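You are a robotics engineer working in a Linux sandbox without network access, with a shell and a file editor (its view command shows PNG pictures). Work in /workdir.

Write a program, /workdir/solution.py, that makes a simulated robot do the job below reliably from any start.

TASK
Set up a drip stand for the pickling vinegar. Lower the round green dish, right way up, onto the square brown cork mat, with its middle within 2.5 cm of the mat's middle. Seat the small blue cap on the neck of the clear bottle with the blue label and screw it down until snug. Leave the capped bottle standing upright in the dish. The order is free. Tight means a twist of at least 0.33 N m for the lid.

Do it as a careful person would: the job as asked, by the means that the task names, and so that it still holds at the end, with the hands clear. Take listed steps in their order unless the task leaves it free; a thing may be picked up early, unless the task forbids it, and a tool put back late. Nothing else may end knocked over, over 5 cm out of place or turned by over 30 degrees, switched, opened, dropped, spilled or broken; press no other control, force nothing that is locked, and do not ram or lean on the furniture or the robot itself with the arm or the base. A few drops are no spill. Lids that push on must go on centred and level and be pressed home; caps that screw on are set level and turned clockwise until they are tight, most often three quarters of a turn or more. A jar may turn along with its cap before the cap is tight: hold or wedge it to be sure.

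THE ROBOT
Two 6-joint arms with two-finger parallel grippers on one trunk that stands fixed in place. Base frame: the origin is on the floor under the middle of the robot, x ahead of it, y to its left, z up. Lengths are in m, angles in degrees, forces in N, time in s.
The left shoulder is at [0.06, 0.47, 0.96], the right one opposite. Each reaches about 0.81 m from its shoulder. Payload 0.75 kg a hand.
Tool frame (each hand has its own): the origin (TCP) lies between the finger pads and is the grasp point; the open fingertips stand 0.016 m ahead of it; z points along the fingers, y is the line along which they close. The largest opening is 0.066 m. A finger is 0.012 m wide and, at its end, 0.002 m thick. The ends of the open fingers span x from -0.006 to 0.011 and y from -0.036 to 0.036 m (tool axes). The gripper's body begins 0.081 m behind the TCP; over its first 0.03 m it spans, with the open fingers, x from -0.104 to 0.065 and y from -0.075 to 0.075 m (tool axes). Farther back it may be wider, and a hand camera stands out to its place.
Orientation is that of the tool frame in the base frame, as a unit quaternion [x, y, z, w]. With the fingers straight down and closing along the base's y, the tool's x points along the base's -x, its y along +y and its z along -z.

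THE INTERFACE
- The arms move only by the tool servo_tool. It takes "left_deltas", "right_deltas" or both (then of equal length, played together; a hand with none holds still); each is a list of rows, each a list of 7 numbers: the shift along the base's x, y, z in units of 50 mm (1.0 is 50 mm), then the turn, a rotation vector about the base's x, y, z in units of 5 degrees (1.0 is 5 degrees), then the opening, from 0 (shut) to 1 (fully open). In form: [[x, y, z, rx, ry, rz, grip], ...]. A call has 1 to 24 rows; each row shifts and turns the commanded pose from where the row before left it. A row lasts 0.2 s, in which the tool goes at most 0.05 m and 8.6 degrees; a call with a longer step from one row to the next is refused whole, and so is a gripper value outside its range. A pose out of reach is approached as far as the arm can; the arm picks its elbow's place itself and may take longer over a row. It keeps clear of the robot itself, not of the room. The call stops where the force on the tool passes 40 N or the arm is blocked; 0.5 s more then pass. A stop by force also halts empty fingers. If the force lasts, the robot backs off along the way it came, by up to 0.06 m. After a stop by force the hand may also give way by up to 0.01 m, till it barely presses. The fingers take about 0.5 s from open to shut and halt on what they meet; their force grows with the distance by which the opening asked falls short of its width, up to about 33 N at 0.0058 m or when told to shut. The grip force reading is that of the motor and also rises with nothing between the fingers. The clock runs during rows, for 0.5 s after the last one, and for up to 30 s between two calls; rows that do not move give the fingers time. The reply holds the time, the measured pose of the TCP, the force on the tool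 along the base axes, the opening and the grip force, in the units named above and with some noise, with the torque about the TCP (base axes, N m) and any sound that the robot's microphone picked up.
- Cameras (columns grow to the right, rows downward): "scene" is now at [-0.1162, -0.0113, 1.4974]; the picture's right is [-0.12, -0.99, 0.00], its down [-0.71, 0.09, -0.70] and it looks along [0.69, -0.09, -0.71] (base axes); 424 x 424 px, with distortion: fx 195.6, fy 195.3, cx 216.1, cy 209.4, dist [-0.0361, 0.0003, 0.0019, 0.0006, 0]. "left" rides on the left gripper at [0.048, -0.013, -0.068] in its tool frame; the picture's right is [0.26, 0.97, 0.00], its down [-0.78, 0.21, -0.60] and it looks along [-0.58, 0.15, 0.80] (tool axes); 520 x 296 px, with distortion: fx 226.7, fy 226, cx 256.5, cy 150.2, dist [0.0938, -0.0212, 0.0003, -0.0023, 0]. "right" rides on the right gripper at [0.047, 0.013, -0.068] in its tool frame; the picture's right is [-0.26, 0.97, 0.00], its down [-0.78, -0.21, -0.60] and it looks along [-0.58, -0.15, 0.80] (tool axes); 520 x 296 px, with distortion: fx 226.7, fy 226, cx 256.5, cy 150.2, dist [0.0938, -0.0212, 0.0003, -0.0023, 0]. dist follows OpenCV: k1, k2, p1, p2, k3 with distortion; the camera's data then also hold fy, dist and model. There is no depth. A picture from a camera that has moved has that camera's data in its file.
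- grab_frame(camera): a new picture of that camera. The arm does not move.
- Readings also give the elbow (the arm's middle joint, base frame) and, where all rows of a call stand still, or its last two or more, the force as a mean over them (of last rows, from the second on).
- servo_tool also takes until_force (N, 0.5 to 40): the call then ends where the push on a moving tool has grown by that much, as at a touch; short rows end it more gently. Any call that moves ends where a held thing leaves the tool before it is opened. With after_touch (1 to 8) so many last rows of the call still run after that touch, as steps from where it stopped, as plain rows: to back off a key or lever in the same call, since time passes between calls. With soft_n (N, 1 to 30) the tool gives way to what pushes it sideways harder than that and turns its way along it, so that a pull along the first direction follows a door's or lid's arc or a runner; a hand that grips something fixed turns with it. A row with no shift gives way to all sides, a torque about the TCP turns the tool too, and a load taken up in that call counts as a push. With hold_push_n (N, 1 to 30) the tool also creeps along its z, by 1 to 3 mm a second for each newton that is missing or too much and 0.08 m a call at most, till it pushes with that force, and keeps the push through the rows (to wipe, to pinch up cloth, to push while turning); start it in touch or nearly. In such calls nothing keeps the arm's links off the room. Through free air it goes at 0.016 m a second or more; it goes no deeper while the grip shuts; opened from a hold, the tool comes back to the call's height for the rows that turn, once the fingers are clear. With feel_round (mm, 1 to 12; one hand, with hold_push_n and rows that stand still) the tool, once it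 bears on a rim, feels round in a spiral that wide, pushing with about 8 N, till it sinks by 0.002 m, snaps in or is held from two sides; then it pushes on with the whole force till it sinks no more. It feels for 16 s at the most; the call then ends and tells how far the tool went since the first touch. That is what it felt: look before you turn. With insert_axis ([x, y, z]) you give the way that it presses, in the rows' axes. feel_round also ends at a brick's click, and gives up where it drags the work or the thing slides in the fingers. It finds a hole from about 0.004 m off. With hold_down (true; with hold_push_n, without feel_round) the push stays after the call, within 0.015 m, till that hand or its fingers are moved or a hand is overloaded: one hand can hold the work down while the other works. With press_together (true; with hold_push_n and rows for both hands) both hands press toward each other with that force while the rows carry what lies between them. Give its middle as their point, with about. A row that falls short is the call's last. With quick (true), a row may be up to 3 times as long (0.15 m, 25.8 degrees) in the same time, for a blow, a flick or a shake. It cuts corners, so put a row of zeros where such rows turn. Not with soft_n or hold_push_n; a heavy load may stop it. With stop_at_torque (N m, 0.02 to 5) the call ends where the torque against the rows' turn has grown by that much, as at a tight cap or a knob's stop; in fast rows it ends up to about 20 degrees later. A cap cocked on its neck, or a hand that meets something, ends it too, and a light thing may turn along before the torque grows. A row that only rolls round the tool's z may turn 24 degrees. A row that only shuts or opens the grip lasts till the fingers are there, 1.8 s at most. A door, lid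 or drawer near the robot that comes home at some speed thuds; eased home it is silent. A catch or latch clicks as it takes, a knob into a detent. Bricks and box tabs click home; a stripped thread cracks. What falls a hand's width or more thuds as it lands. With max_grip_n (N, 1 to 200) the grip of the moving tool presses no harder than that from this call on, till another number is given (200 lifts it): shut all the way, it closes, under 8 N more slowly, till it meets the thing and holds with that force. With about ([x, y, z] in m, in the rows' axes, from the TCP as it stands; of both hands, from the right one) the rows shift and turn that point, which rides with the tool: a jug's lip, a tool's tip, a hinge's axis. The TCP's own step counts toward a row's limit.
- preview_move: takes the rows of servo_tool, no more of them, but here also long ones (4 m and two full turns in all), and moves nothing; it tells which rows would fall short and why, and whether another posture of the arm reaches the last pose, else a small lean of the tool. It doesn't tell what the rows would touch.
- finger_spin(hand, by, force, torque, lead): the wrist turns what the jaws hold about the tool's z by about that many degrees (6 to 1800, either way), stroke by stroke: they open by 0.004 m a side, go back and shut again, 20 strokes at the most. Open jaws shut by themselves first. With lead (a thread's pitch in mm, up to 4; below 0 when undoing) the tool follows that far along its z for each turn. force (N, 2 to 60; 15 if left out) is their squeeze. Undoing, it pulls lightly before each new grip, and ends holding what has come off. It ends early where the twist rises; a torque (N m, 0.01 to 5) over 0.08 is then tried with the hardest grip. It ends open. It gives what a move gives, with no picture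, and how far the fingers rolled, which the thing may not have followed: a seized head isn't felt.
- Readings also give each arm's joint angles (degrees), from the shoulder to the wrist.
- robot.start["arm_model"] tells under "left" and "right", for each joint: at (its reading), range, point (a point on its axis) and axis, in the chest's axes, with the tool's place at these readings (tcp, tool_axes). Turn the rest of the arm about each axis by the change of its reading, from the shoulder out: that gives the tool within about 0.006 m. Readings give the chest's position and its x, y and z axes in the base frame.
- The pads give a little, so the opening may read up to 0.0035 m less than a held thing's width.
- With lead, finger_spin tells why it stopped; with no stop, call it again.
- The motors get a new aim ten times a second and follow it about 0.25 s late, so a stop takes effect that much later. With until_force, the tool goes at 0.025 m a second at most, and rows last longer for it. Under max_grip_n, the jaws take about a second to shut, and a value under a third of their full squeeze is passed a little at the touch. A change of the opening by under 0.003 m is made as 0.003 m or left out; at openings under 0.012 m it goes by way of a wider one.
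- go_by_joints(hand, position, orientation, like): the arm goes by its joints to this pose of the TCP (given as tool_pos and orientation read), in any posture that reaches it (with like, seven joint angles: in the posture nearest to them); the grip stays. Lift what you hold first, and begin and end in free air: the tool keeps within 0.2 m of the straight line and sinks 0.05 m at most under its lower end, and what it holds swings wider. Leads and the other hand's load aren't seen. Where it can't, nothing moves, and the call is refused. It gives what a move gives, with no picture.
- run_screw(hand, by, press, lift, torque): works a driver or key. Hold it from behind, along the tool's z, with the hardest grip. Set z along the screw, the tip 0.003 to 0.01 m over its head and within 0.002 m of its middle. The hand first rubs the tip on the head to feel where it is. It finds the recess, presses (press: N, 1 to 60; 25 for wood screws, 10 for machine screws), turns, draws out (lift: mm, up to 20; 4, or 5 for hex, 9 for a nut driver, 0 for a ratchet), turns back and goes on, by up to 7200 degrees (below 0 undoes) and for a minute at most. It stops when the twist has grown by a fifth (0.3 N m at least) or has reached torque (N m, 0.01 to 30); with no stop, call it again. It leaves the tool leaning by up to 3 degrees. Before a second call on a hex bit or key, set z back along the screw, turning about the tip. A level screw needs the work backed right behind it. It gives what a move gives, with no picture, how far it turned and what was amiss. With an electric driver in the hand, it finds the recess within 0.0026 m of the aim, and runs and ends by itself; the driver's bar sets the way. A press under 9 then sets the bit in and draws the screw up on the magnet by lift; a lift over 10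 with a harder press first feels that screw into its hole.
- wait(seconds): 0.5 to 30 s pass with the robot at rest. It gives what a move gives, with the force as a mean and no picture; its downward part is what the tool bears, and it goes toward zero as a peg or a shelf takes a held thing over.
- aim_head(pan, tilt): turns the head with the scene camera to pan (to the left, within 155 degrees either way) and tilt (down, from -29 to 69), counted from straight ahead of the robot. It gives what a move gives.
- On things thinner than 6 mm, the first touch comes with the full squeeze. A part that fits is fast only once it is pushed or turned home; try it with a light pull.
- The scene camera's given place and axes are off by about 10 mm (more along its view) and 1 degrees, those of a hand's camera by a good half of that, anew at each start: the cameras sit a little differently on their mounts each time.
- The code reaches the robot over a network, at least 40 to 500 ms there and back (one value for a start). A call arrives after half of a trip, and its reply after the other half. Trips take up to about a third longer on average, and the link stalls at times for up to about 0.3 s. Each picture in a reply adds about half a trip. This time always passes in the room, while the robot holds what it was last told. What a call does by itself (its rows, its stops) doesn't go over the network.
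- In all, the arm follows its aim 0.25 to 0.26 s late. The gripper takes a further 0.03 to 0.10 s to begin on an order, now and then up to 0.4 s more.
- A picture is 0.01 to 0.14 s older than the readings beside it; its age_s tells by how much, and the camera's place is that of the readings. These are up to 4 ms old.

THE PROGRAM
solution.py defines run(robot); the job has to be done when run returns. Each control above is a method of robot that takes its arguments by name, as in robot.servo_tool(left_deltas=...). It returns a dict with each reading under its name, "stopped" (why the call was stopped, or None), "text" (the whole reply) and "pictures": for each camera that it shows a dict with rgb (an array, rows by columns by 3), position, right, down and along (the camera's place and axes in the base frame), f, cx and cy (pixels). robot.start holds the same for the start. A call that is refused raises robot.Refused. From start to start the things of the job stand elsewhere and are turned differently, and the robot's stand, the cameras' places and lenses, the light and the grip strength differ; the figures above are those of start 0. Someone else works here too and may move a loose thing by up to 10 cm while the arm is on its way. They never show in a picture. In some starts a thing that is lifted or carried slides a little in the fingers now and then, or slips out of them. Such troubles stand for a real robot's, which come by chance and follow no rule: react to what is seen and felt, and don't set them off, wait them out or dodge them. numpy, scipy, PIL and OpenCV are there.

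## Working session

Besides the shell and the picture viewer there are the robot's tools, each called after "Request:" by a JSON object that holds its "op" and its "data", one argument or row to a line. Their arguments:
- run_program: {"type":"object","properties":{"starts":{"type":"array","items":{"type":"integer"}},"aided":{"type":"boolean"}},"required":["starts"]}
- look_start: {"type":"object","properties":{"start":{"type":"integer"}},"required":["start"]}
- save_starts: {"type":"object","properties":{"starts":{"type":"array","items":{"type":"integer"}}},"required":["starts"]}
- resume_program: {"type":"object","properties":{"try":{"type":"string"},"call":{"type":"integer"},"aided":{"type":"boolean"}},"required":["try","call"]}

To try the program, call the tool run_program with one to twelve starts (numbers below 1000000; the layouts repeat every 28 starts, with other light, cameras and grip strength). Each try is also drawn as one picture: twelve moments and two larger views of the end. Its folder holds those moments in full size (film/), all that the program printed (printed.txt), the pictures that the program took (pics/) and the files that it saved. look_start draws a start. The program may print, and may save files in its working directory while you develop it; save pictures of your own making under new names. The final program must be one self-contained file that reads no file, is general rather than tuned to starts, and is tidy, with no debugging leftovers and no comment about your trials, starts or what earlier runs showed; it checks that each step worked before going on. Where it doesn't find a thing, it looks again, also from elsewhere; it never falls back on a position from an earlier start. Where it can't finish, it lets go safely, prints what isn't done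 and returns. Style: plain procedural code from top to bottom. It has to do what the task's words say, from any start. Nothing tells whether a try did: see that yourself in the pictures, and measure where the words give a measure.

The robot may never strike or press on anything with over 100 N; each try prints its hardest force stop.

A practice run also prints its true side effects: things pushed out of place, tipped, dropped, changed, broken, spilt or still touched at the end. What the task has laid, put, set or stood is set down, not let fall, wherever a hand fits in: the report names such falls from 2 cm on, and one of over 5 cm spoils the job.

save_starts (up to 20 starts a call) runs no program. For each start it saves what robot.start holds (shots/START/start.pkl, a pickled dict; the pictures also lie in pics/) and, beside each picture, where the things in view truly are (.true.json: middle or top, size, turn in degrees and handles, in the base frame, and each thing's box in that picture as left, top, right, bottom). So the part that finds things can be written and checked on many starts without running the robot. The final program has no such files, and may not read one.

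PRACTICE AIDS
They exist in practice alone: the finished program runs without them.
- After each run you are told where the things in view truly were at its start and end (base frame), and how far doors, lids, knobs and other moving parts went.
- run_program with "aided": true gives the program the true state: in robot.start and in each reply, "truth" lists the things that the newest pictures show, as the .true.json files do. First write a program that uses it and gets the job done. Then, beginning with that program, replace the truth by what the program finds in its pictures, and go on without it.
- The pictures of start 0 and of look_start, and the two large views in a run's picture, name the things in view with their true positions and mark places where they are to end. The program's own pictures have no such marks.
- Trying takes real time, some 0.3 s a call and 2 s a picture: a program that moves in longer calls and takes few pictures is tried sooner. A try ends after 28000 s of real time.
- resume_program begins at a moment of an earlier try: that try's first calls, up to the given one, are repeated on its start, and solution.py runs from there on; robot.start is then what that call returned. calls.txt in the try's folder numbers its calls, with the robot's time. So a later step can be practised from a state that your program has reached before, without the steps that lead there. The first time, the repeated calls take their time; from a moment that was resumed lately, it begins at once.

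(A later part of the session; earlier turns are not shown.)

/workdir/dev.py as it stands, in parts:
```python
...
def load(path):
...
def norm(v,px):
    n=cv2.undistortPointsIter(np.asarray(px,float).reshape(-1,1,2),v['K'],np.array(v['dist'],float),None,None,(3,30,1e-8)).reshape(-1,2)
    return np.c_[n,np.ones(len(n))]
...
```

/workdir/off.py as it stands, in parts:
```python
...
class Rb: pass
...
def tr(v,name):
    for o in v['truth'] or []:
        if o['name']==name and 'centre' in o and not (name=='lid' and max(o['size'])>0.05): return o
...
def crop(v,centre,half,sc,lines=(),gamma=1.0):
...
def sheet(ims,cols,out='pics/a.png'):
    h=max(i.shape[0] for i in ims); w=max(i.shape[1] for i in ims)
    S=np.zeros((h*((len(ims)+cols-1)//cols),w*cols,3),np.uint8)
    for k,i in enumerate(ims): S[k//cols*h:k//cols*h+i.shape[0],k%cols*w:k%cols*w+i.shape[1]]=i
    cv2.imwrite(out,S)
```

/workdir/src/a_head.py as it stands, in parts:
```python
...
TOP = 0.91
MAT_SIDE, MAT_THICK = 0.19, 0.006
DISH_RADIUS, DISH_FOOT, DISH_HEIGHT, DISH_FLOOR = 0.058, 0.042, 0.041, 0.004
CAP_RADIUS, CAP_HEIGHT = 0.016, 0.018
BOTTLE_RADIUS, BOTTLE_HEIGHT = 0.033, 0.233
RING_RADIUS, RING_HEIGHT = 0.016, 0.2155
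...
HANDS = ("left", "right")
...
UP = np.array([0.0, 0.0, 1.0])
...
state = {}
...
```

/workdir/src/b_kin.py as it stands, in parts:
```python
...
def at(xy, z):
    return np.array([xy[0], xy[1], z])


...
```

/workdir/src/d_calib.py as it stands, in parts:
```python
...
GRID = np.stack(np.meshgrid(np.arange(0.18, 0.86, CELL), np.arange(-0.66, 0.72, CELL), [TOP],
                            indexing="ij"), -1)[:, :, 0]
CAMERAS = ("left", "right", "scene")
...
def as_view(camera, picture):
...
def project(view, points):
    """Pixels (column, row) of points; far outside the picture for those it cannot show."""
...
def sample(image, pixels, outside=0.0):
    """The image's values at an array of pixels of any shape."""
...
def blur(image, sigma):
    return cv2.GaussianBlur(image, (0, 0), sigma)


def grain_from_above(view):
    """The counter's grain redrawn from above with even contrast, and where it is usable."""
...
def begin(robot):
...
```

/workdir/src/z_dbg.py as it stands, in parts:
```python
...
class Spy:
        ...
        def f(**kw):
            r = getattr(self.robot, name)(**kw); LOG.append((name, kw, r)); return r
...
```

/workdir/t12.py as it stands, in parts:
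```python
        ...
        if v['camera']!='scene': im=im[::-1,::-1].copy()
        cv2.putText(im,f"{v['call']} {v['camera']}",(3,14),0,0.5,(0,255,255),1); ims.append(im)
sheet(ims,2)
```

View /workdir/start0/pics/000_scene.png

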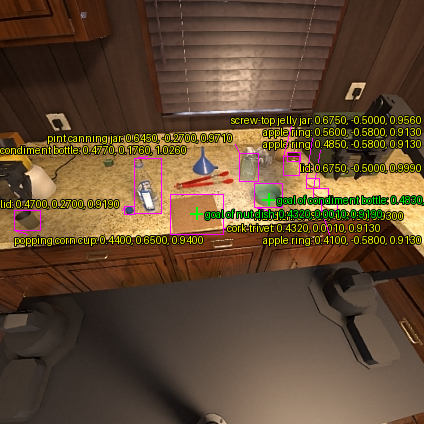

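```bash
cd /workdir && ls runs shots | head -80; ls shots/0 shots/0/pics; python3 -c "
import json
d=json.load(open('shots/0/pics/'+sorted(__import__('os').listdir('shots/0/pics'))[-1]))
print(json.dumps(d)[:3000])
"; cat dev.py; cat plot.py; nproc
```

```text
runs:
003_start0
004_start0
004_start1
004_start2
004_start3
004_start5
004_start6
005_start12
006_start12
007_start12
008_start12
009_start12
010_start12
011_start12
012_start12
013_start12
014_start12
015_start12
016_start12

shots:
0
1
10
11
12
13
14
15
16
17
18
19
2
20
21
22
23
24
25
26
27
28
29
3
30
31
32
33
34
35
36
37
38
39
4
5
6
7
8
9
shots/0:
pics
start.pkl

shots/0/pics:
000_left.json
000_left.png
000_left.true.json
000_right.json
000_right.png
000_right.true.json
000_scene.json
000_scene.png
000_scene.true.json
{"time_s": 0.0, "things": [{"name": "nut dish", "centre": [0.483, -0.318, 0.93], "size": [0.12, 0.114, 0.041], "yaw": -47.0, "tilt": 0, "foot_top_z": [0.91, 0.951], "box": [254, 183, 282, 207]}, {"name": "cork trivet", "centre": [0.432, 0.001, 0.913], "size": [0.19, 0.19, 0.006], "yaw": 5.0, "tilt": 0, "foot_top_z": [0.91, 0.916], "box": [170, 194, 223, 234]}, {"name": "condiment bottle", "centre": [0.477, 0.176, 1.026], "size": [0.066, 0.066, 0.233], "yaw": -175.0, "tilt": 0, "foot_top_z": [0.91, 1.143], "box": [134, 158, 161, 213]}, {"name": "nut dish", "top": [0.483, -0.318, 0.914], "size": [0.076, 0.076], "yaw": -47.0}, {"name": "apple ring", "centre": [0.41, -0.58, 0.913], "size": [0.063, 0.064, 0.006], "yaw": -90.0, "tilt": 0, "foot_top_z": [0.91, 0.916], "box": [321, 199, 337, 210]}, {"name": "popping corn cup", "centre": [0.44, 0.65, 0.94], "size": [0.056, 0.053, 0.06], "yaw": -90.0, "tilt": 0, "foot_top_z": [0.91, 0.97], "box": [14, 210, 40, 230]}, {"name": "apple ring", "centre": [0.485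, -0.58, 0.913], "size": [0.063, 0.064, 0.006], "yaw": -90.0, "tilt": 0, "foot_top_z": [0.91, 0.916], "box": [313, 188, 328, 199]}, {"name": "lid", "centre": [0.47, 0.27, 0.919], "size": [0.032, 0.032, 0.018], "yaw": -90.0, "tilt": 0, "foot_top_z": [0.91, 0.928], "box": [124, 206, 134, 214]}, {"name": "apple ring", "centre": [0.56, -0.58, 0.913], "size": [0.063, 0.064, 0.006], "yaw": -90.0, "tilt": 0, "foot_top_z": [0.91, 0.916], "box": [306, 178, 319, 188]}, {"name": "lid", "centre": [0.675, -0.5, 0.999], "size": [0.061, 0.061, 0.015], "yaw": -90.0, "tilt": 0, "foot_top_z": [0.991, 1.006], "box": [287, 152, 300, 161]}, {"name": "popper switch", "centre": [0.563, 0.73, 0.954], "handles": [[0.561, 0.73, 0.954]], "moves": "turns", "axis": [1.0, 0.0, 0.0], "pivot": [0.573, 0.73, 0.954], "now": 0.0, "shut_open": [0.0, 60.0]}, {"name": "screw-top jelly jar", "centre": [0.675, -0.5, 0.956], "size": [0.072, 0.072, 0.093], "yaw": -90.0, "tilt": 0, "foot_top_z": [0.91, 1.003], "box": [283, 156, 299, 175]}, {"name": "pint canning jar", "centre": [0.645, -0.27, 0.971], "size": [0.08, 0.08, 0.122], "yaw": -90.0, "tilt": 0, "foot_top_z": [0.91, 1.032], "box": [239, 153, 258, 181]}]}
import pickle, numpy as np, cv2
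from scipy.spatial.transform import Rotation as Rot
np.set_printoptions(precision=4,suppress=True,linewidth=160)
def load(path):
    L=pickle.load(open(path,'rb')); out=[]; last=None
    for k,(name,kw,r) in enumerate(L):
        if 'left_tool_pos' in r: last=r
        for c,p in r['pictures'].items():
            p=dict(p); p['cam']=c; p['read']=last; p['truth']=r.get('truth'); p['call']=k
            p['R']=Rot.from_matrix(np.c_[p['right'],p['down'],p['along']]).as_matrix(); p['p']=np.array(p['position'])
            p['K']=np.array([[p['f'],0,p['cx']],[0,p['fy'],p['cy']],[0,0,1]])
            out.append(p)
    return L,out
def proj(v,P,R=None,p=None):
    R=v['R'] if R is None else R; p=v['p'] if p is None else p
    X=(np.asarray(P,float)-p)@R; z=X[...,2]; x=X[...,0]/np.maximum(z,1e-6); y=X[...,1]/np.maximum(z,1e-6)
    k1,k2,p1,p2,_=v['dist']; r2=x*x+y*y; bad=(z<=0)|(r2>3); r2=np.minimum(r2,3); g=1+k1*r2+k2*r2*r2
    u=x*g+2*p1*x*y+p2*(r2+2*x*x); w=y*g+p1*(r2+2*y*y)+2*p2*x*y
    o=np.stack([u*v['f']+v['cx'],w*v['fy']+v['cy']],-1); o[bad]=-1e4
    return o
def norm(v,px):
    n=cv2.undistortPointsIter(np.asarray(px,float).reshape(-1,1,2),v['K'],np.array(v['dist'],float),None,None,(3,30,1e-8)).reshape(-1,2)
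    return np.c_[n,np.ones(len(n))]
def hit(v,px,z,R=None,p=None):
    R=v['R'] if R is None else R; p=v['p'] if p is None else p
    d=norm(v,px)@R.T
    return p+d*((z-p[2])/d[:,2])[:,None]
def ortho(v,x0=0.2,x1=0.9,y0=-0.6,y1=0.7,res=0.0015,z=0.91):
    X,Y=np.meshgrid(np.arange(x1,x0,-res),np.arange(y1,y0,-res),indexing='ij')
    m=proj(v,np.stack([X,Y,np.full_like(X,z)],-1)).astype(np.float32)
    return cv2.remap(v['rgb'],m[...,0],m[...,1],cv2.INTER_CUBIC)
import cv2,numpy as np
def scatter(series,title='',size=(520,400),xl=None,yl=None):
    W,H=size; im=np.full((H,W,3),255,np.uint8)
    allp=np.vstack([np.array(s[0],float).reshape(-1,2) for s in series if len(s[0])])
    x0,x1=xl or (allp[:,0].min(),allp[:,0].max()); y0,y1=yl or (allp[:,1].min(),allp[:,1].max())
    if x1==x0: x1+=1
    if y1==y0: y1+=1
    f=lambda p:(int(40+(p[0]-x0)/(x1-x0)*(W-50)),int(H-25-(p[1]-y0)/(y1-y0)*(H-45)))
    def ticks(a,b):
        s=10**np.floor(np.log10((b-a)/4)); s*=[m for m in (1,2,5,10) if (b-a)/(s*m)<9][0]
        return np.arange(np.ceil(a/s)*s,b+1e-9,s)
    for t in ticks(x0,x1): cv2.line(im,f((t,y0)),f((t,y1)),(220,220,220)); cv2.putText(im,f'{t:.3g}',(f((t,y0))[0]-10,H-8),0,.4,(0,0,0))
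    for t in ticks(y0,y1): cv2.line(im,f((x0,t)),f((x1,t)),(220,220,220) if abs(t)>1e-9 else (120,120,120)); cv2.putText(im,f'{t:.3g}' if abs(t)>1e-9 else '0',(2,f((x0,t))[1]+4),0,.4,(0,0,0))
    for pts,col,kind in series:
        pts=np.array(pts,float).reshape(-1,2)
        if kind=='-': cv2.polylines(im,[np.array([f(p) for p in pts],np.int32)],False,col,1,cv2.LINE_AA); continue
        for p in pts:
            if kind=='x': cv2.drawMarker(im,f(p),col,cv2.MARKER_TILTED_CROSS,8)
            else: cv2.circle(im,f(p),2 if kind=='.' else 3,col,-1 if kind=='.' else 1)
    cv2.putText(im,title,(45,14),0,.5,(0,100,0)); return im
def grid(ims,cols,out='pics/a.png'):
    while len(ims)%cols: ims.append(np.zeros_like(ims[0]))
    cv2.imwrite(out,np.vstack([np.hstack(ims[i:i+cols]) for i in range(0,len(ims),cols)]))
2
```

```bash
cd /workdir && cat > t20.py <<'E'
from off import *
ims=[]
for s in map(int,sys.argv[1:]):
    rb=Rb(); rb.start=pickle.load(open(f'shots/{s}/start.pkl','rb')); begin(rb)
    v=as_view('scene',rb.start['pictures']['scene'])
    c=project(v,np.array([0.45,0,0.95])).astype(int)
    im=v['rgb'][max(0,c[1]-55):c[1]+65,max(0,c[0]-115):c[0]+115,::-1]
    im=cv2.resize(im,None,fx=2.2,fy=2.2,interpolation=cv2.INTER_CUBIC); cv2.putText(im,str(s),(3,14),0,.5,(0,255,255)); ims.append(im)
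sheet(ims,3)
E
python3 t20.py 0 1 2 3 4 5 6 7 8 9 10 11
```

```text
(no output)
```

View /workdir/pics/a.png

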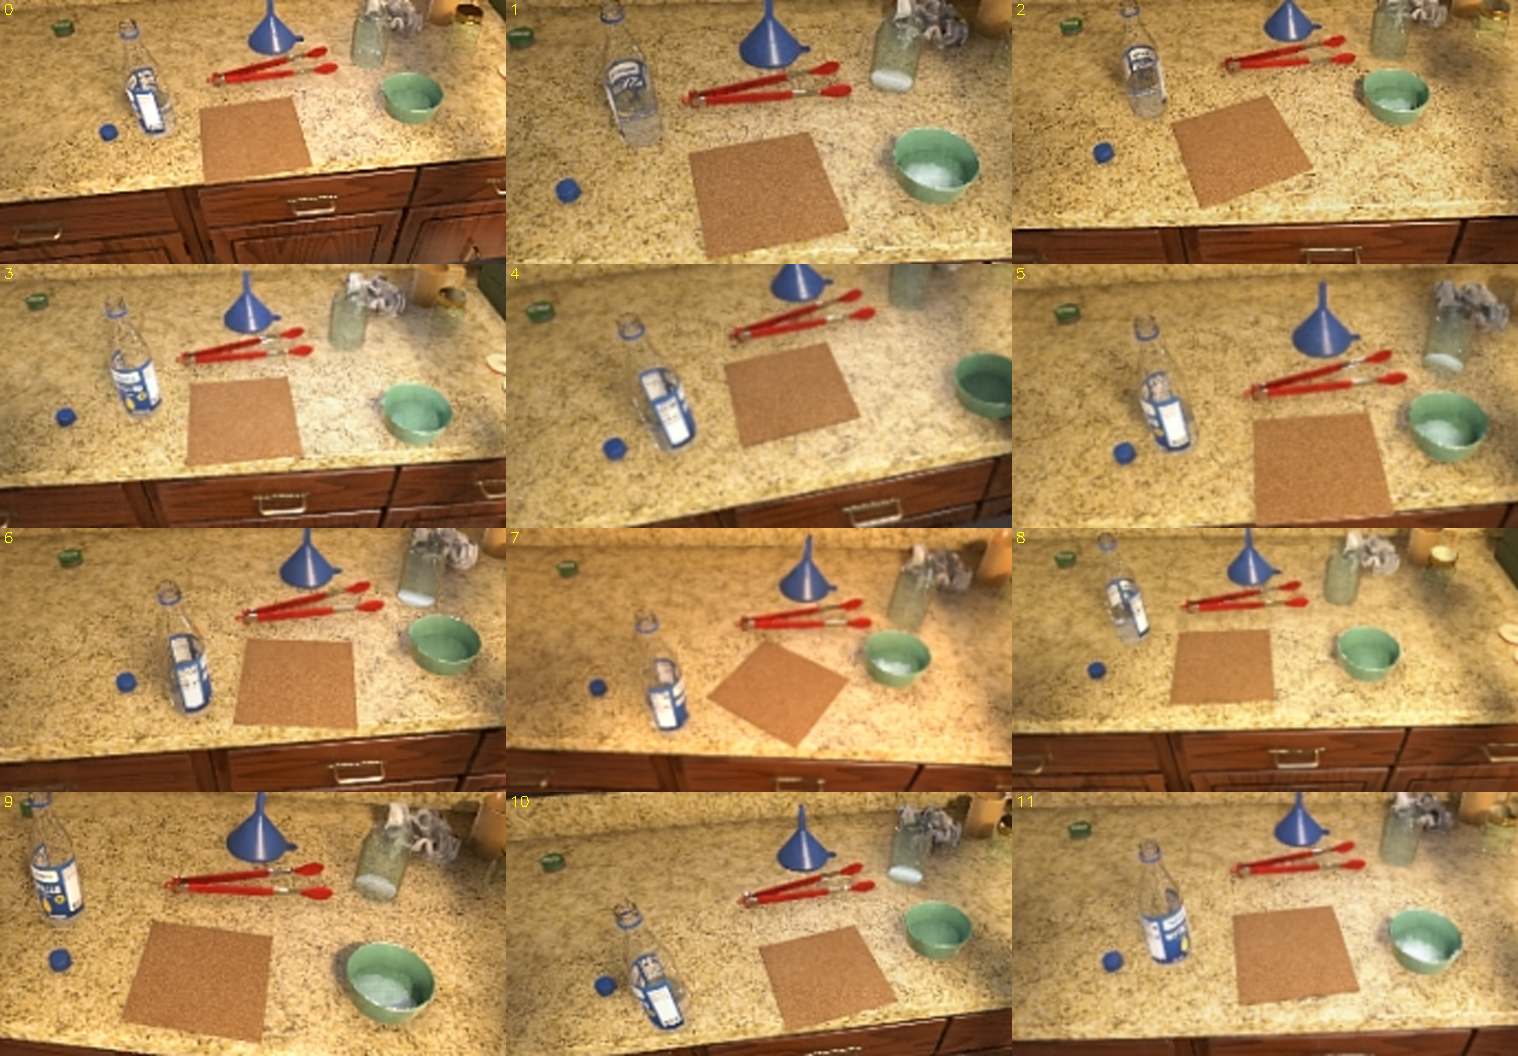

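```bash
cd /workdir && cat > t21.py <<'E'
from off import *
import json
from plot import *
S={k:[] for k in ('stone','mat','dish','cap')}; raw={k:[] for k in S}
for s in range(40):
    rb=Rb(); rb.start=pickle.load(open(f'shots/{s}/start.pkl','rb')); begin(rb)
    for cam in CAMERAS:
        v=as_view(cam,rb.start['pictures'][cam]); T=json.load(open(f'shots/{s}/pics/000_{cam}.true.json'))['things']
        g,u=grain_from_above(v); px=sample(v['rgb'].astype(np.float32),project(v,GRID))[(u>0)&(GRID[...,0]>0.37)&(GRID[...,0]<0.7)]
        if len(px)<50: continue
        st=np.median(px,0); raw['stone'].append(st)
        if cam!='scene': continue
        for n,k in (('cork trivet','mat'),('nut dish','dish'),('lid','cap')):
            for o in T:
                if o['name']==n and 'box' in o and not (n=='lid' and max(o['size'])>0.05):
                    l,t,r,b=o['box']; w=r-l; h=b-t
                    p=v['rgb'][t+h//3:b-h//3+1,l+w//3:r-w//3+1].reshape(-1,3).astype(float); m=np.median(p,0); raw[k].append(m); S[k].append(m/st)
for k in raw:
    a=np.array(raw[k]); print(k,'raw',a.min(0),np.median(a,0),a.max(0))
    if S[k]:
        a=np.log(np.array(S[k])); f=np.c_[a[:,0],a[:,1]-a[:,0],a[:,2]-a[:,0]]; print('   rel logR, G/R, B/R',f.min(0),np.median(f,0),f.max(0))
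a=np.log(raw['stone']); f=a[:,1:]-a[:,:1]; print(f.min(0),np.median(f,0),f.max(0))
E
python3 t21.py; python3 - <<'E'
from off import *
L,V=load('runs/012_start12'); print([(v['call'],v['camera']) for v in V if v['camera']!='scene'])
E
```

```text
stone raw [119.5078  95.6621  52.7642] [162.5913 129.252   79.1025] [231.4463 188.1875 124.8359]
mat raw [156. 102.  52.] [191.  130.5  76. ] [227. 163.  99.]
   rel logR, G/R, B/R [-0.0462 -0.1594 -0.259 ] [ 0.0312 -0.1418 -0.2028] [ 0.0735 -0.1151 -0.1618]
dish raw [55. 70. 48.] [127.5 157.  119.5] [175.5 210.  178. ]
   rel logR, G/R, B/R [-1.1804  0.3307  0.555 ] [-0.374   0.4535  0.6592] [-0.0307  0.5136  0.7722]
cap raw [44. 56. 86.] [ 63.  76. 118.] [ 77.  98. 151.]
   rel logR, G/R, B/R [-1.2874  0.3599  1.0976] [-1.1237  0.4814  1.4119] [-0.9226  0.5503  1.5764]
[-0.3127 -0.9178] [-0.2323 -0.7236] [-0.142 -0.561]
[(0, 'right'), (0, 'left'), (2, 'left'), (3, 'right'), (6, 'left'), (7, 'right'), (9, 'left'), (10, 'right'), (12, 'left'), (13, 'right'), (15, 'left'), (16, 'right'), (18, 'left'), (19, 'right'), (21, 'left'), (22, 'right'), (24, 'left'), (25, 'right'), (34, 'left'), (68, 'left'), (75, 'left'), (77, 'left'), (81, 'left'), (90, 'right'), (101, 'right'), (109, 'left'), (112, 'left'), (113, 'right')]
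```

```bash
cd /workdir && cat > t22.py <<'E'
from off import *
L,V=load(sys.argv[1]); ims=[]
for v in V:
    if v['call'] in map(int,sys.argv[2:]):
        im=v['rgb'][:,:,::-1]
        if v['camera']!='scene': im=im[::-1,::-1].copy()
        cv2.putText(im,f"{v['call']} {v['camera']}",(3,14),0,0.5,(0,255,255),1); ims.append(im)
sheet(ims,3)
E
python3 t22.py runs/012_start12 15 16 18 34 68 75 77 81 90 101 112 113
```

```text
(no output)
```

View /workdir/pics/a.png

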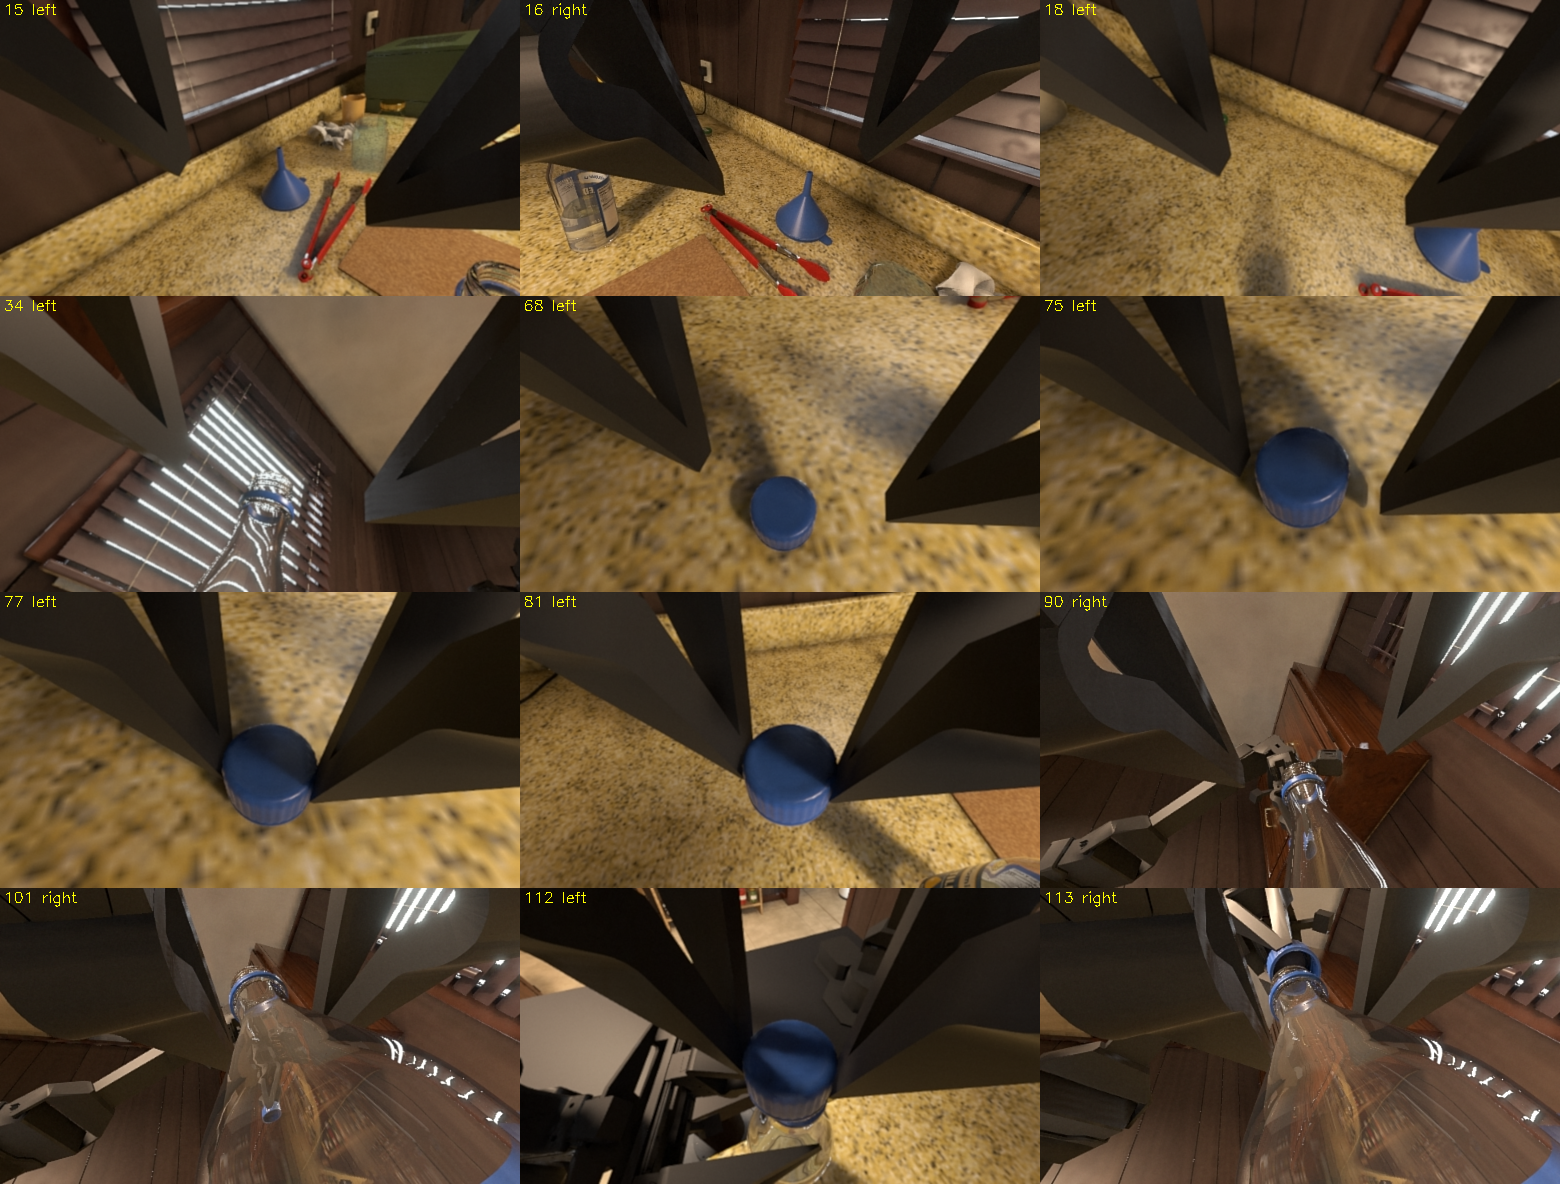

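```bash
cd /workdir && cat > src/e_see.py <<'E'
# ---------------------------------------------------------------- finding things in pictures

# For each thing: the colour that marks it and the least score at which it counts as seen.
LOOKS = {"cap": ("blue", 0.5), "dish": ("green", 0.4), "mat": ("cork", 0.3),
         "ring": ("bluish", 0.1), "bottle": ("bluish", 0.1)}
# Round things as circles (radius, height) whose hull is their outline.
PROFILE = {"cap": np.array([[CAP_RADIUS, 0.0], [CAP_RADIUS, CAP_HEIGHT - 0.0015], [CAP_RADIUS - 0.0015, CAP_HEIGHT]]),
           "dish": np.array([[DISH_FOOT, 0.0], [DISH_RADIUS, DISH_HEIGHT]])}


def unit(v):
    return v / (np.linalg.norm(v, axis=-1, keepdims=True) + 1e-9)


def ramp(values, low, high):
    return np.clip((values - low) / (high - low), 0.0, 1.0)


def colours(view):
    """Maps, from 0 to 1, of the colours that matter; the counter's own colour is their reference."""
    if "colours" not in view:
        balanced = view["rgb"].astype(np.float32) * state["balance"][view["camera"]]
        red, green, blue = np.moveaxis(np.log(balanced + 8.0), -1, 0)
        cool, fresh = blue - red, green - red
        view["colours"] = {"blue": ramp(cool, 0.0, 0.4), "bluish": ramp(cool, -0.7, 0.6),
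                           "green": ramp(fresh, -0.1, 0.1) * ramp(green - blue, -0.1, 0.05),
                           "cork": ramp(blur(fresh, 0.8), -0.25, -0.33) * ramp(fresh, -0.6, -0.45),
                           "stone": ramp(fresh, -0.5, -0.35) * ramp(cool, -0.2, -0.35)}
    return view["colours"]


def mean_colour(view, colour, points):
    return sample(colours(view)[colour], project(view, points)).mean(-1)


def outline(thing, view, poses):
    """Points of the thing's outline as this view would show it, and the outward directions there."""
    feet = poses[:, None, :3]
    if thing == "mat":
        angles = poses[:, 3:] / MAT_SIDE + np.repeat(np.arange(4) * np.pi / 2, 8)
        outward = np.stack([np.cos(angles), np.sin(angles), 0 * angles], -1)
        along = np.cross(UP, outward) * np.tile(np.linspace(-0.85, 0.85, 8), 4)[:, None]
        return feet + (outward + along) * MAT_SIDE / 2 + UP * MAT_THICK, outward
    height = RING_HEIGHT if thing == "ring" else PROFILE[thing][:, 1].mean()
    sight = unit(feet + UP * height - view["place"])
    side = unit(np.cross(sight, UP))
    if thing == "ring":
        angles = np.radians(np.linspace(-100, 100, 21))[:, None]
        radial = np.cross(side, UP) * np.cos(angles) + side * np.sin(angles)
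        return feet + UP * height + radial * (RING_RADIUS - 0.001), unit(np.cross(np.cross(UP, radial), sight))
    angles = (np.arange(32)[:, None] + 0.5) * np.pi / 16
    outward = side * np.cos(angles) + np.cross(side, sight) * np.sin(angles)
    level = np.linalg.norm(outward[..., :2], axis=-1, keepdims=True)
    circle = PROFILE[thing][np.argmax(level * PROFILE[thing][:, 0] + outward[..., 2:] * PROFILE[thing][:, 1], -1)]
    return feet + outward * [1, 1, 0] / level * circle[..., :1] + UP * circle[..., 1:], outward


def label_score(view, poses):
    """How well a label, white and blue with the counter to both sides, fits a bottle standing there."""
    feet = poses[:, None, :3]
    side = unit(np.cross(feet - view["place"], UP))
    across, height = (a.reshape(-1, 1) for a in np.meshgrid([-1.0, -0.5, 0.0, 0.5, 1.0], np.linspace(0.02, 0.12, 6)))
    inside = feet + UP * height + side * across * BOTTLE_RADIUS * 0.8
    beside = feet + UP * height + side * np.copysign(BOTTLE_RADIUS + 0.004 + 0.012 * np.abs(across), across)
    return mean_colour(view, "bluish", inside) - mean_colour(view, "bluish", beside)


def score(thing, view, poses, step):
    """How well the thing fits the view at each pose (x, y, z of its foot, and for the mat its turn)."""
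    if thing == "bottle":
        ring, label = score("ring", view, poses, step), label_score(view, poses)
        return np.sqrt(np.maximum(ring, 0.0) * np.maximum(label, 0.0))
    points, outward = outline(thing, view, poses)
    pixel = np.linalg.norm(points - view["place"], axis=-1, keepdims=True) / view["focal"][0]
    colour = LOOKS[thing][0]
    if thing == "ring":
        on, off = ([mean_colour(view, colour, points + outward * sign * distance) for sign in (-1, 1)]
                   for distance in (0.001, 0.004 + pixel))
        return np.mean(on, 0) - np.mean(off, 0)
    margin = outward * np.maximum(step, 1.5 * pixel)
    return np.mean([mean_colour(view, colour, points - margin * share) - mean_colour(view, colour, points + margin * share)
                    for share in (0.35, 1.0)], 0)


def search(thing, view, centre, spans, step):
    """The best pose on a grid about a centre, refined on ever finer grids, and its score.

    Each span is a direction of the search, as long as the search reaches to either side.
    """
    pose, spans = np.r_[centre, 0.0][:4], np.array(spans, float)
    counts = np.ceil(np.linalg.norm(spans, axis=1) / step)
    while step > 0.0002:
        ticks = np.meshgrid(*[np.arange(-n, n + 1) * step for n in counts])
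        poses = pose + np.stack(ticks, -1).reshape(-1, len(spans)) @ unit(spans)
        scores = np.concatenate([score(thing, view, part, step) for part in np.array_split(poses, len(poses) // 4000 + 1)])
        pose, step, counts = poses[scores.argmax()], step / 3, [4] * len(spans)
    return pose, scores.max()


def see(thing, view, near=None, reach=0.12, foot=TOP):
    """Where the thing stands in this view, near a place or anywhere on the counter; None if unseen."""
    centre, reach = ((0.47, 0.0), (0.26, 0.62)) if near is None else (near, (reach, reach))
    spans = [[reach[0], 0, 0, 0], [0, reach[1], 0, 0]] + [[0, 0, 0, MAT_SIDE * np.pi / 4]] * (thing == "mat")
    step = {"mat": 0.018, "dish": 0.008, "cap": 0.004}.get(thing, 0.003)
    pose, fit = search(thing, view, at(centre, foot), spans, step)
    state["fit"] = fit
    return pose if fit > LOOKS[thing][1] else None


def balance_colours(views):
    """Gains for each camera's red, green and blue that give the counter its usual colour."""
    state["balance"] = {}
    for camera in CAMERAS:
        stone = np.concatenate([sample(view["rgb"], project(view, GRID[view["grain"][1] > 0]))
                                for view in views if view["camera"] == camera])
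        red_green_blue = np.median(stone, 0)
        state["balance"][camera] = np.float32([1.0, 0.79, 0.485] * red_green_blue[:1] / red_green_blue)


E
cat > t23.py <<'E'
from off import *
import json
NAME={'cap':'lid','dish':'nut dish','mat':'cork trivet','bottle':'condiment bottle'}
def shot(s):
    rb=Rb(); rb.start=pickle.load(open(f'shots/{s}/start.pkl','rb')); begin(rb)
    V=[as_view(c,rb.start['pictures'][c]) for c in CAMERAS]
    for v in V: v['grain']=grain_from_above(v); v['truth']=json.load(open(f'shots/{s}/pics/000_{v["camera"]}.true.json'))['things']
    balance_colours(V); return V
if __name__=='__main__':
  for s in range(40):
    v=shot(s)[2]; out=f'{s:2d}'; t0=time.time()
    for th in sys.argv[1:]:
        LOOKS[th]=(LOOKS[th][0],-1); p=see(th,v); o=tr(v,NAME[th])
        out+=f" | {th} {np.round((p[:2]-o['centre'][:2])*1000).astype(int)!s:12} {state['fit']:.2f}"
    print(out,round(time.time()-t0,1))
E
python3 t23.py cap dish mat bottle
```

```text
 0 | cap [22 12]      0.52 | dish [16  8]      0.72 | mat [17  9]      0.69 | bottle [23 10]      0.25 1.5
 1 | cap [-11   6]    0.55 | dish [-8  2]      0.55 | mat [-12   5]    0.62 | bottle [-9  7]      0.24 1.7
 2 | cap [-4 -1]      0.51 | dish [2 7]        0.71 | mat [-2  3]      0.67 | bottle [-6  1]      0.21 1.5
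 3 | cap [ 284 -344]  0.55 | dish [ 4 14]      0.61 | mat [ 4 19]      0.70 | bottle [16 22]      0.27 1.5
 4 | cap [28 13]      0.50 | dish [26  5]      0.61 | mat [28  9]      0.65 | bottle [29 13]      0.28 1.4
 5 | cap [ 233 -361]  0.44 | dish [-11   5]    0.62 | mat [-15   4]    0.65 | bottle [-7  3]      0.27 1.5
 6 | cap [ 282 -368]  0.56 | dish [ 3 -1]      0.70 | mat [ 5 -4]      0.56 | bottle [ 7 -9]      0.26 1.5
 7 | cap [ 326 -448]  0.61 | dish [  6 -26]    0.66 | mat [  3 -22]    0.68 | bottle [  6 -18]    0.26 1.4
 8 | cap [ 317 -264]  0.46 | dish [11 11]      0.72 | mat [18  5]      0.66 | bottle [20 -3]      0.25 1.4
 9 | cap [-8  4]      0.46 | dish [-23  20]    0.69 | mat [-14   7]    0.46 | bottle [-16   1]    0.34 1.5
10 | cap [-20   7]    0.60 | dish [-26   3]    0.67 | mat [-24   4]    0.56 | bottle [-10   8]    0.29 1.6
11 | cap [  37 -104]  0.67 | dish [  9 -24]    0.54 | mat [  8 -16]    0.73 | bottle [24 -9]      0.24 1.7
12 | cap [  0 -20]    0.47 | dish [  1 -26]    0.55 | mat [ -1 -22]    0.68 | bottle [  2 -16]    0.22 1.5
13 | cap [29 25]      0.65 | dish [45 -8]      0.50 | mat [30 14]      0.52 | bottle [36 24]      0.32 1.4
14 | cap [11 14]      0.30 | dish [0 9]        0.64 | mat [ 0 14]      0.73 | bottle [22 22]      0.16 1.4
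15 | cap [  72 -149]  0.61 | dish [27 -3]      0.55 | mat [27 -3]      0.66 | bottle [26 -2]      0.28 1.4
16 | cap [ 279 -353]  0.55 | dish [14  7]      0.51 | mat [10 13]      0.69 | bottle [23 21]      0.20 1.5
17 | cap [ 302 -329]  0.60 | dish [-11   5]    0.71 | mat [-8  0]      0.62 | bottle [-4 -3]      0.24 1.5
18 | cap [ 8 17]      0.53 | dish [-8 14]      0.66 | mat [ 3 13]      0.63 | bottle [7 8]        0.28 1.5
19 | cap [ -1 -13]    0.55 | dish [ -1 -27]    0.49 | mat [ -4 -16]    0.66 | bottle [ 2 -8]      0.29 1.5
20 | cap [3 8]        0.49 | dish [ 8 -3]      0.52 | mat [5 2]        0.71 | bottle [8 6]        0.25 1.5
21 | cap [ 291 -364]  0.56 | dish [-1  4]      0.67 | mat [1 1]        0.58 | bottle [ 1 -3]      0.28 1.5
22 | cap [ 324 -305]  0.49 | dish [5 8]        0.65 | mat [1 6]        0.59 | bottle [-5  2]      0.28 1.5
23 | cap [ 34 -12]    0.39 | dish [ 24 -10]    0.65 | mat [26 -8]      0.67 | bottle [31 -9]      0.24 1.7
24 | cap [127  29]    0.53 | dish [36 -2]      0.59 | mat [32  5]      0.77 | bottle [40 14]      0.31 1.6
25 | cap [11 16]      0.53 | dish [13  8]      0.56 | mat [11 13]      0.75 | bottle [12 14]      0.30 1.3
26 | cap [-19 -10]    0.54 | dish [-25  -4]    0.71 | mat [-22  -7]    0.60 | bottle [-19  -9]    0.26 1.3
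27 | cap [21  5]      0.61 | dish [15 -9]      0.64 | mat [15 -3]      0.73 | bottle [33  2]      0.25 1.4
28 | cap [47 26]      0.57 | dish [52 -6]      0.61 | mat [45 11]      0.59 | bottle [63 26]      0.22 1.4
29 | cap [ 330 -330]  0.49 | dish [11  3]      0.62 | mat [12  1]      0.65 | bottle [11 -1]      0.25 1.6
30 | cap [ 314 -315]  0.45 | dish [-28  -1]    0.71 | mat [-26  -2]    0.60 | bottle [-22  -6]    0.18 1.3
31 | cap [ 299 -374]  0.51 | dish [  6 -12]    0.62 | mat [ 7 -7]      0.69 | bottle [15 -3]      0.28 1.4
32 | cap [ 324 -367]  0.54 | dish [-15  10]    0.66 | mat [-13 -10]    0.38 | bottle [-22 -15]    0.29 1.4
33 | cap [-3 10]      0.61 | dish [-9  3]      0.57 | mat [-13   5]    0.66 | bottle [0 6]        0.29 1.4
34 | cap [ 252 -344]  0.55 | dish [-27  23]    0.72 | mat [-20  19]    0.53 | bottle [-11  13]    0.33 1.3
35 | cap [ 344 -412]  0.55 | dish [20 13]      0.65 | mat [21 16]      0.57 | bottle [21 16]      0.29 1.3
36 | cap [ 313 -320]  0.47 | dish [-5 -5]      0.59 | mat [-13  -6]    0.71 | bottle [-17  -5]    0.25 1.3
37 | cap [ 308 -310]  0.59 | dish [-7  0]      0.70 | mat [-4 -2]      0.61 | bottle [-8 -7]      0.27 1.6
38 | cap [ 322 -391]  0.49 | dish [10 12]      0.57 | mat [ 3 12]      0.52 | bottle [-1 13]      0.33 1.3
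39 | cap [ -9 -18]    0.53 | dish [-10 -14]    0.60 | mat [-11 -14]    0.60 | bottle [ -8 -14]    0.34 1.8
```

```bash
cd /workdir && python3 - <<'E'
import re
s=open('src/e_see.py').read()
old=s[s.index("    margin = outward * np.maximum(step, 1.5 * pixel)"):s.index("def search(")]
new='''    margin = outward * np.maximum(step, 1.5 * pixel)
    contrast = [mean_colour(view, colour, points - margin * share) - mean_colour(view, colour, points + margin * share)
                for share in (0.35, 1.0)]
    return np.mean(contrast, 0) - (thing == "cap") * mean_colour(view, colour, points + 2.2 * margin)


'''
s=s.replace(old,new); open('src/e_see.py','w').write(s)
E
python3 t23.py cap | paste - - 
```

```text
 0 | cap [22 12]      0.52 0.4	 1 | cap [-11   6]    0.55 0.6
 2 | cap [-4 -1]      0.51 0.4	 3 | cap [12 28]      0.54 0.4
 4 | cap [28 13]      0.50 0.4	 5 | cap [-8  2]      0.44 0.5
 6 | cap [ 7 -8]      0.47 0.4	 7 | cap [ 326 -449]  0.47 0.4
 8 | cap [20  9]      0.35 0.4	 9 | cap [-8  4]      0.46 0.5
10 | cap [-20   7]    0.60 0.6	11 | cap [  37 -105]  0.58 0.4
12 | cap [  0 -20]    0.47 0.4	13 | cap [29 25]      0.65 0.6
14 | cap [11 14]      0.30 0.4	15 | cap [  73 -149]  0.55 0.4
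16 | cap [ 278 -353]  0.40 0.4	17 | cap [ 301 -329]  0.44 0.4
18 | cap [ 8 17]      0.51 0.4	19 | cap [ -1 -13]    0.55 0.4
20 | cap [3 8]        0.49 0.4	21 | cap [ 2 -3]      0.47 0.6
22 | cap [0 1]        0.44 0.4	23 | cap [ 34 -12]    0.39 0.5
24 | cap [35  5]      0.41 0.4	25 | cap [11 16]      0.53 0.4
26 | cap [-19 -10]    0.54 0.4	27 | cap [21  5]      0.61 0.5
28 | cap [47 26]      0.57 0.4	29 | cap [16 -2]      0.47 0.4
30 | cap [-26   2]    0.39 0.4	31 | cap [13 -4]      0.47 0.5
32 | cap [-12 -23]    0.39 0.4	33 | cap [-3 10]      0.61 0.4
34 | cap [-13  19]    0.53 0.4	35 | cap [ 344 -412]  0.38 0.4
36 | cap [-16  -8]    0.43 0.4	37 | cap [ 308 -312]  0.41 0.4
38 | cap [-6 10]      0.46 0.4	39 | cap [ -9 -18]    0.53 0.5
```

```bash
cd /workdir && cat > t24.py <<'E'
from t23 import *
ims=[]
for s in map(int,sys.argv[1:]):
    v=shot(s)[2]; LOOKS['cap']=('blue',-1); p=see('cap',v); o=tr(v,'lid'); c=np.array(o['centre'])
    P=outline('cap',v,p[None])[0][0]
    w=dict(v); w['rgb']=np.repeat((colours(v)['blue']*255).astype(np.uint8)[...,None],3,2)
    ims+=[crop(v,c,22,5),crop(w,c,22,5),crop(v,p[:3],22,5,[(P,(0,0,255))]),crop(w,p[:3],22,5,[(P,(0,0,255))])]
sheet(ims,4)
E
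python3 t24.py 7 11 15 16 14
```

```text
(no output)
```

View /workdir/pics/a.png

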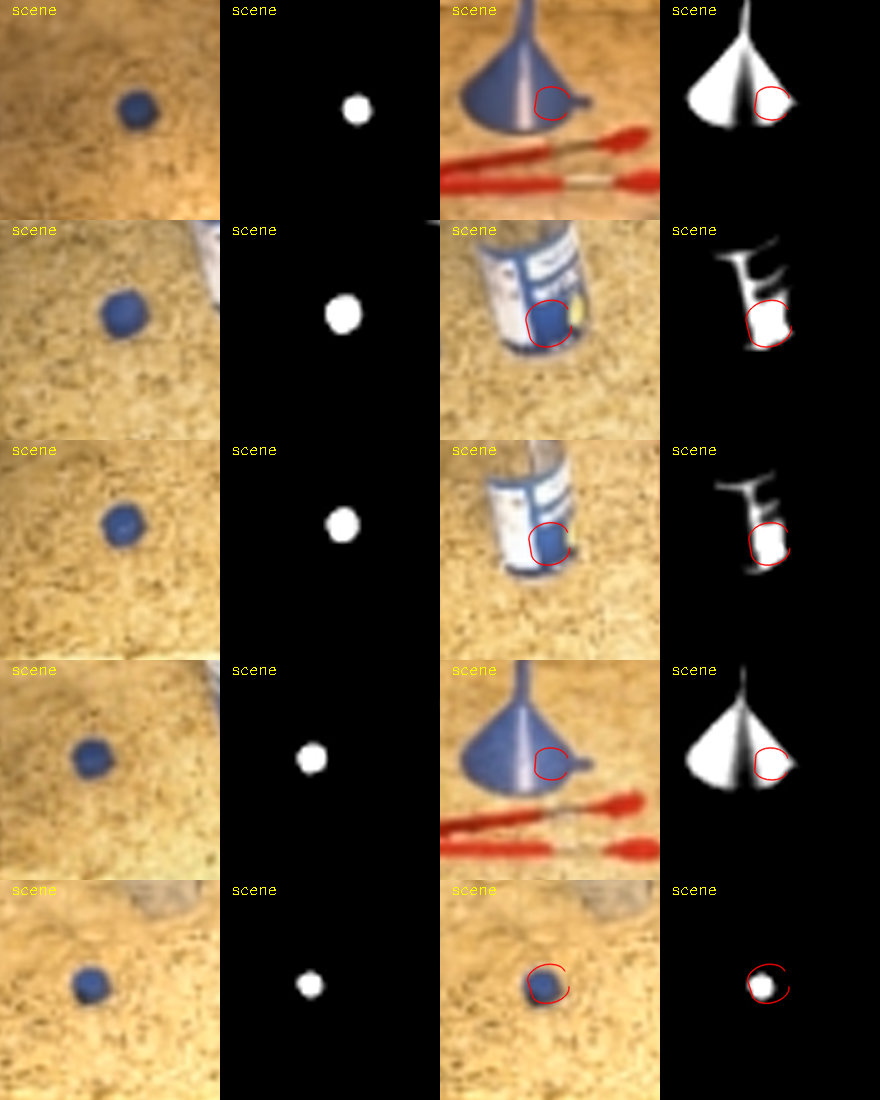

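```bash
cd /workdir && python3 - <<'E'
s=open('src/e_see.py').read()
s=s.replace('''        view["colours"] = {"blue": ramp(cool, 0.0, 0.4), "bluish"''','''        least = 0.0 if view["camera"] in HANDS else -0.35
        view["colours"] = {"blue": ramp(cool, least, least + 0.45), "bluish"''')
s=s.replace("points + 2.2 * margin)","points + margin + outward * 0.005)")
open('src/e_see.py','w').write(s)
E
python3 t23.py cap | paste - - 
```

```text
 0 | cap [22 10]      0.75 0.4	 1 | cap [-11   6]    0.81 0.4
 2 | cap [-3  0]      0.77 0.6	 3 | cap [10 27]      0.77 0.4
 4 | cap [28 13]      0.79 0.5	 5 | cap [-8  3]      0.76 0.4
 6 | cap [ 8 -8]      0.76 0.4	 7 | cap [  3 -20]    0.62 0.4
 8 | cap [25  3]      0.63 0.4	 9 | cap [-9  6]      0.73 0.4
10 | cap [-18   8]    0.83 0.4	11 | cap [16 -6]      0.79 0.4
12 | cap [  0 -20]    0.76 0.4	13 | cap [28 24]      0.85 0.4
14 | cap [ 9 20]      0.56 0.4	15 | cap [26 -2]      0.72 0.4
16 | cap [13 20]      0.71 0.4	17 | cap [173  40]    0.18 0.5
18 | cap [ 7 18]      0.56 0.5	19 | cap [ -3 -13]    0.81 0.4
20 | cap [2 8]        0.76 0.4	21 | cap [ 3 -3]      0.75 0.4
22 | cap [0 1]        0.71 0.4	23 | cap [32 -8]      0.66 0.4
24 | cap [36 10]      0.72 0.4	25 | cap [12 16]      0.79 0.4
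26 | cap [-18  -9]    0.77 0.4	27 | cap [20  6]      0.81 0.4
28 | cap [48 25]      0.79 0.4	29 | cap [14 -2]      0.76 0.4
30 | cap [-23  -3]    0.68 0.4	31 | cap [14 -1]      0.73 0.4
32 | cap [-14 -19]    0.66 0.4	33 | cap [-4 10]      0.84 0.4
34 | cap [-13  19]    0.78 0.4	35 | cap [24 16]      0.64 0.4
36 | cap [-16  -8]    0.72 0.4	37 | cap [-3 -5]      0.67 0.4
38 | cap [-8 11]      0.77 0.4	39 | cap [ -9 -18]    0.77 0.4
```

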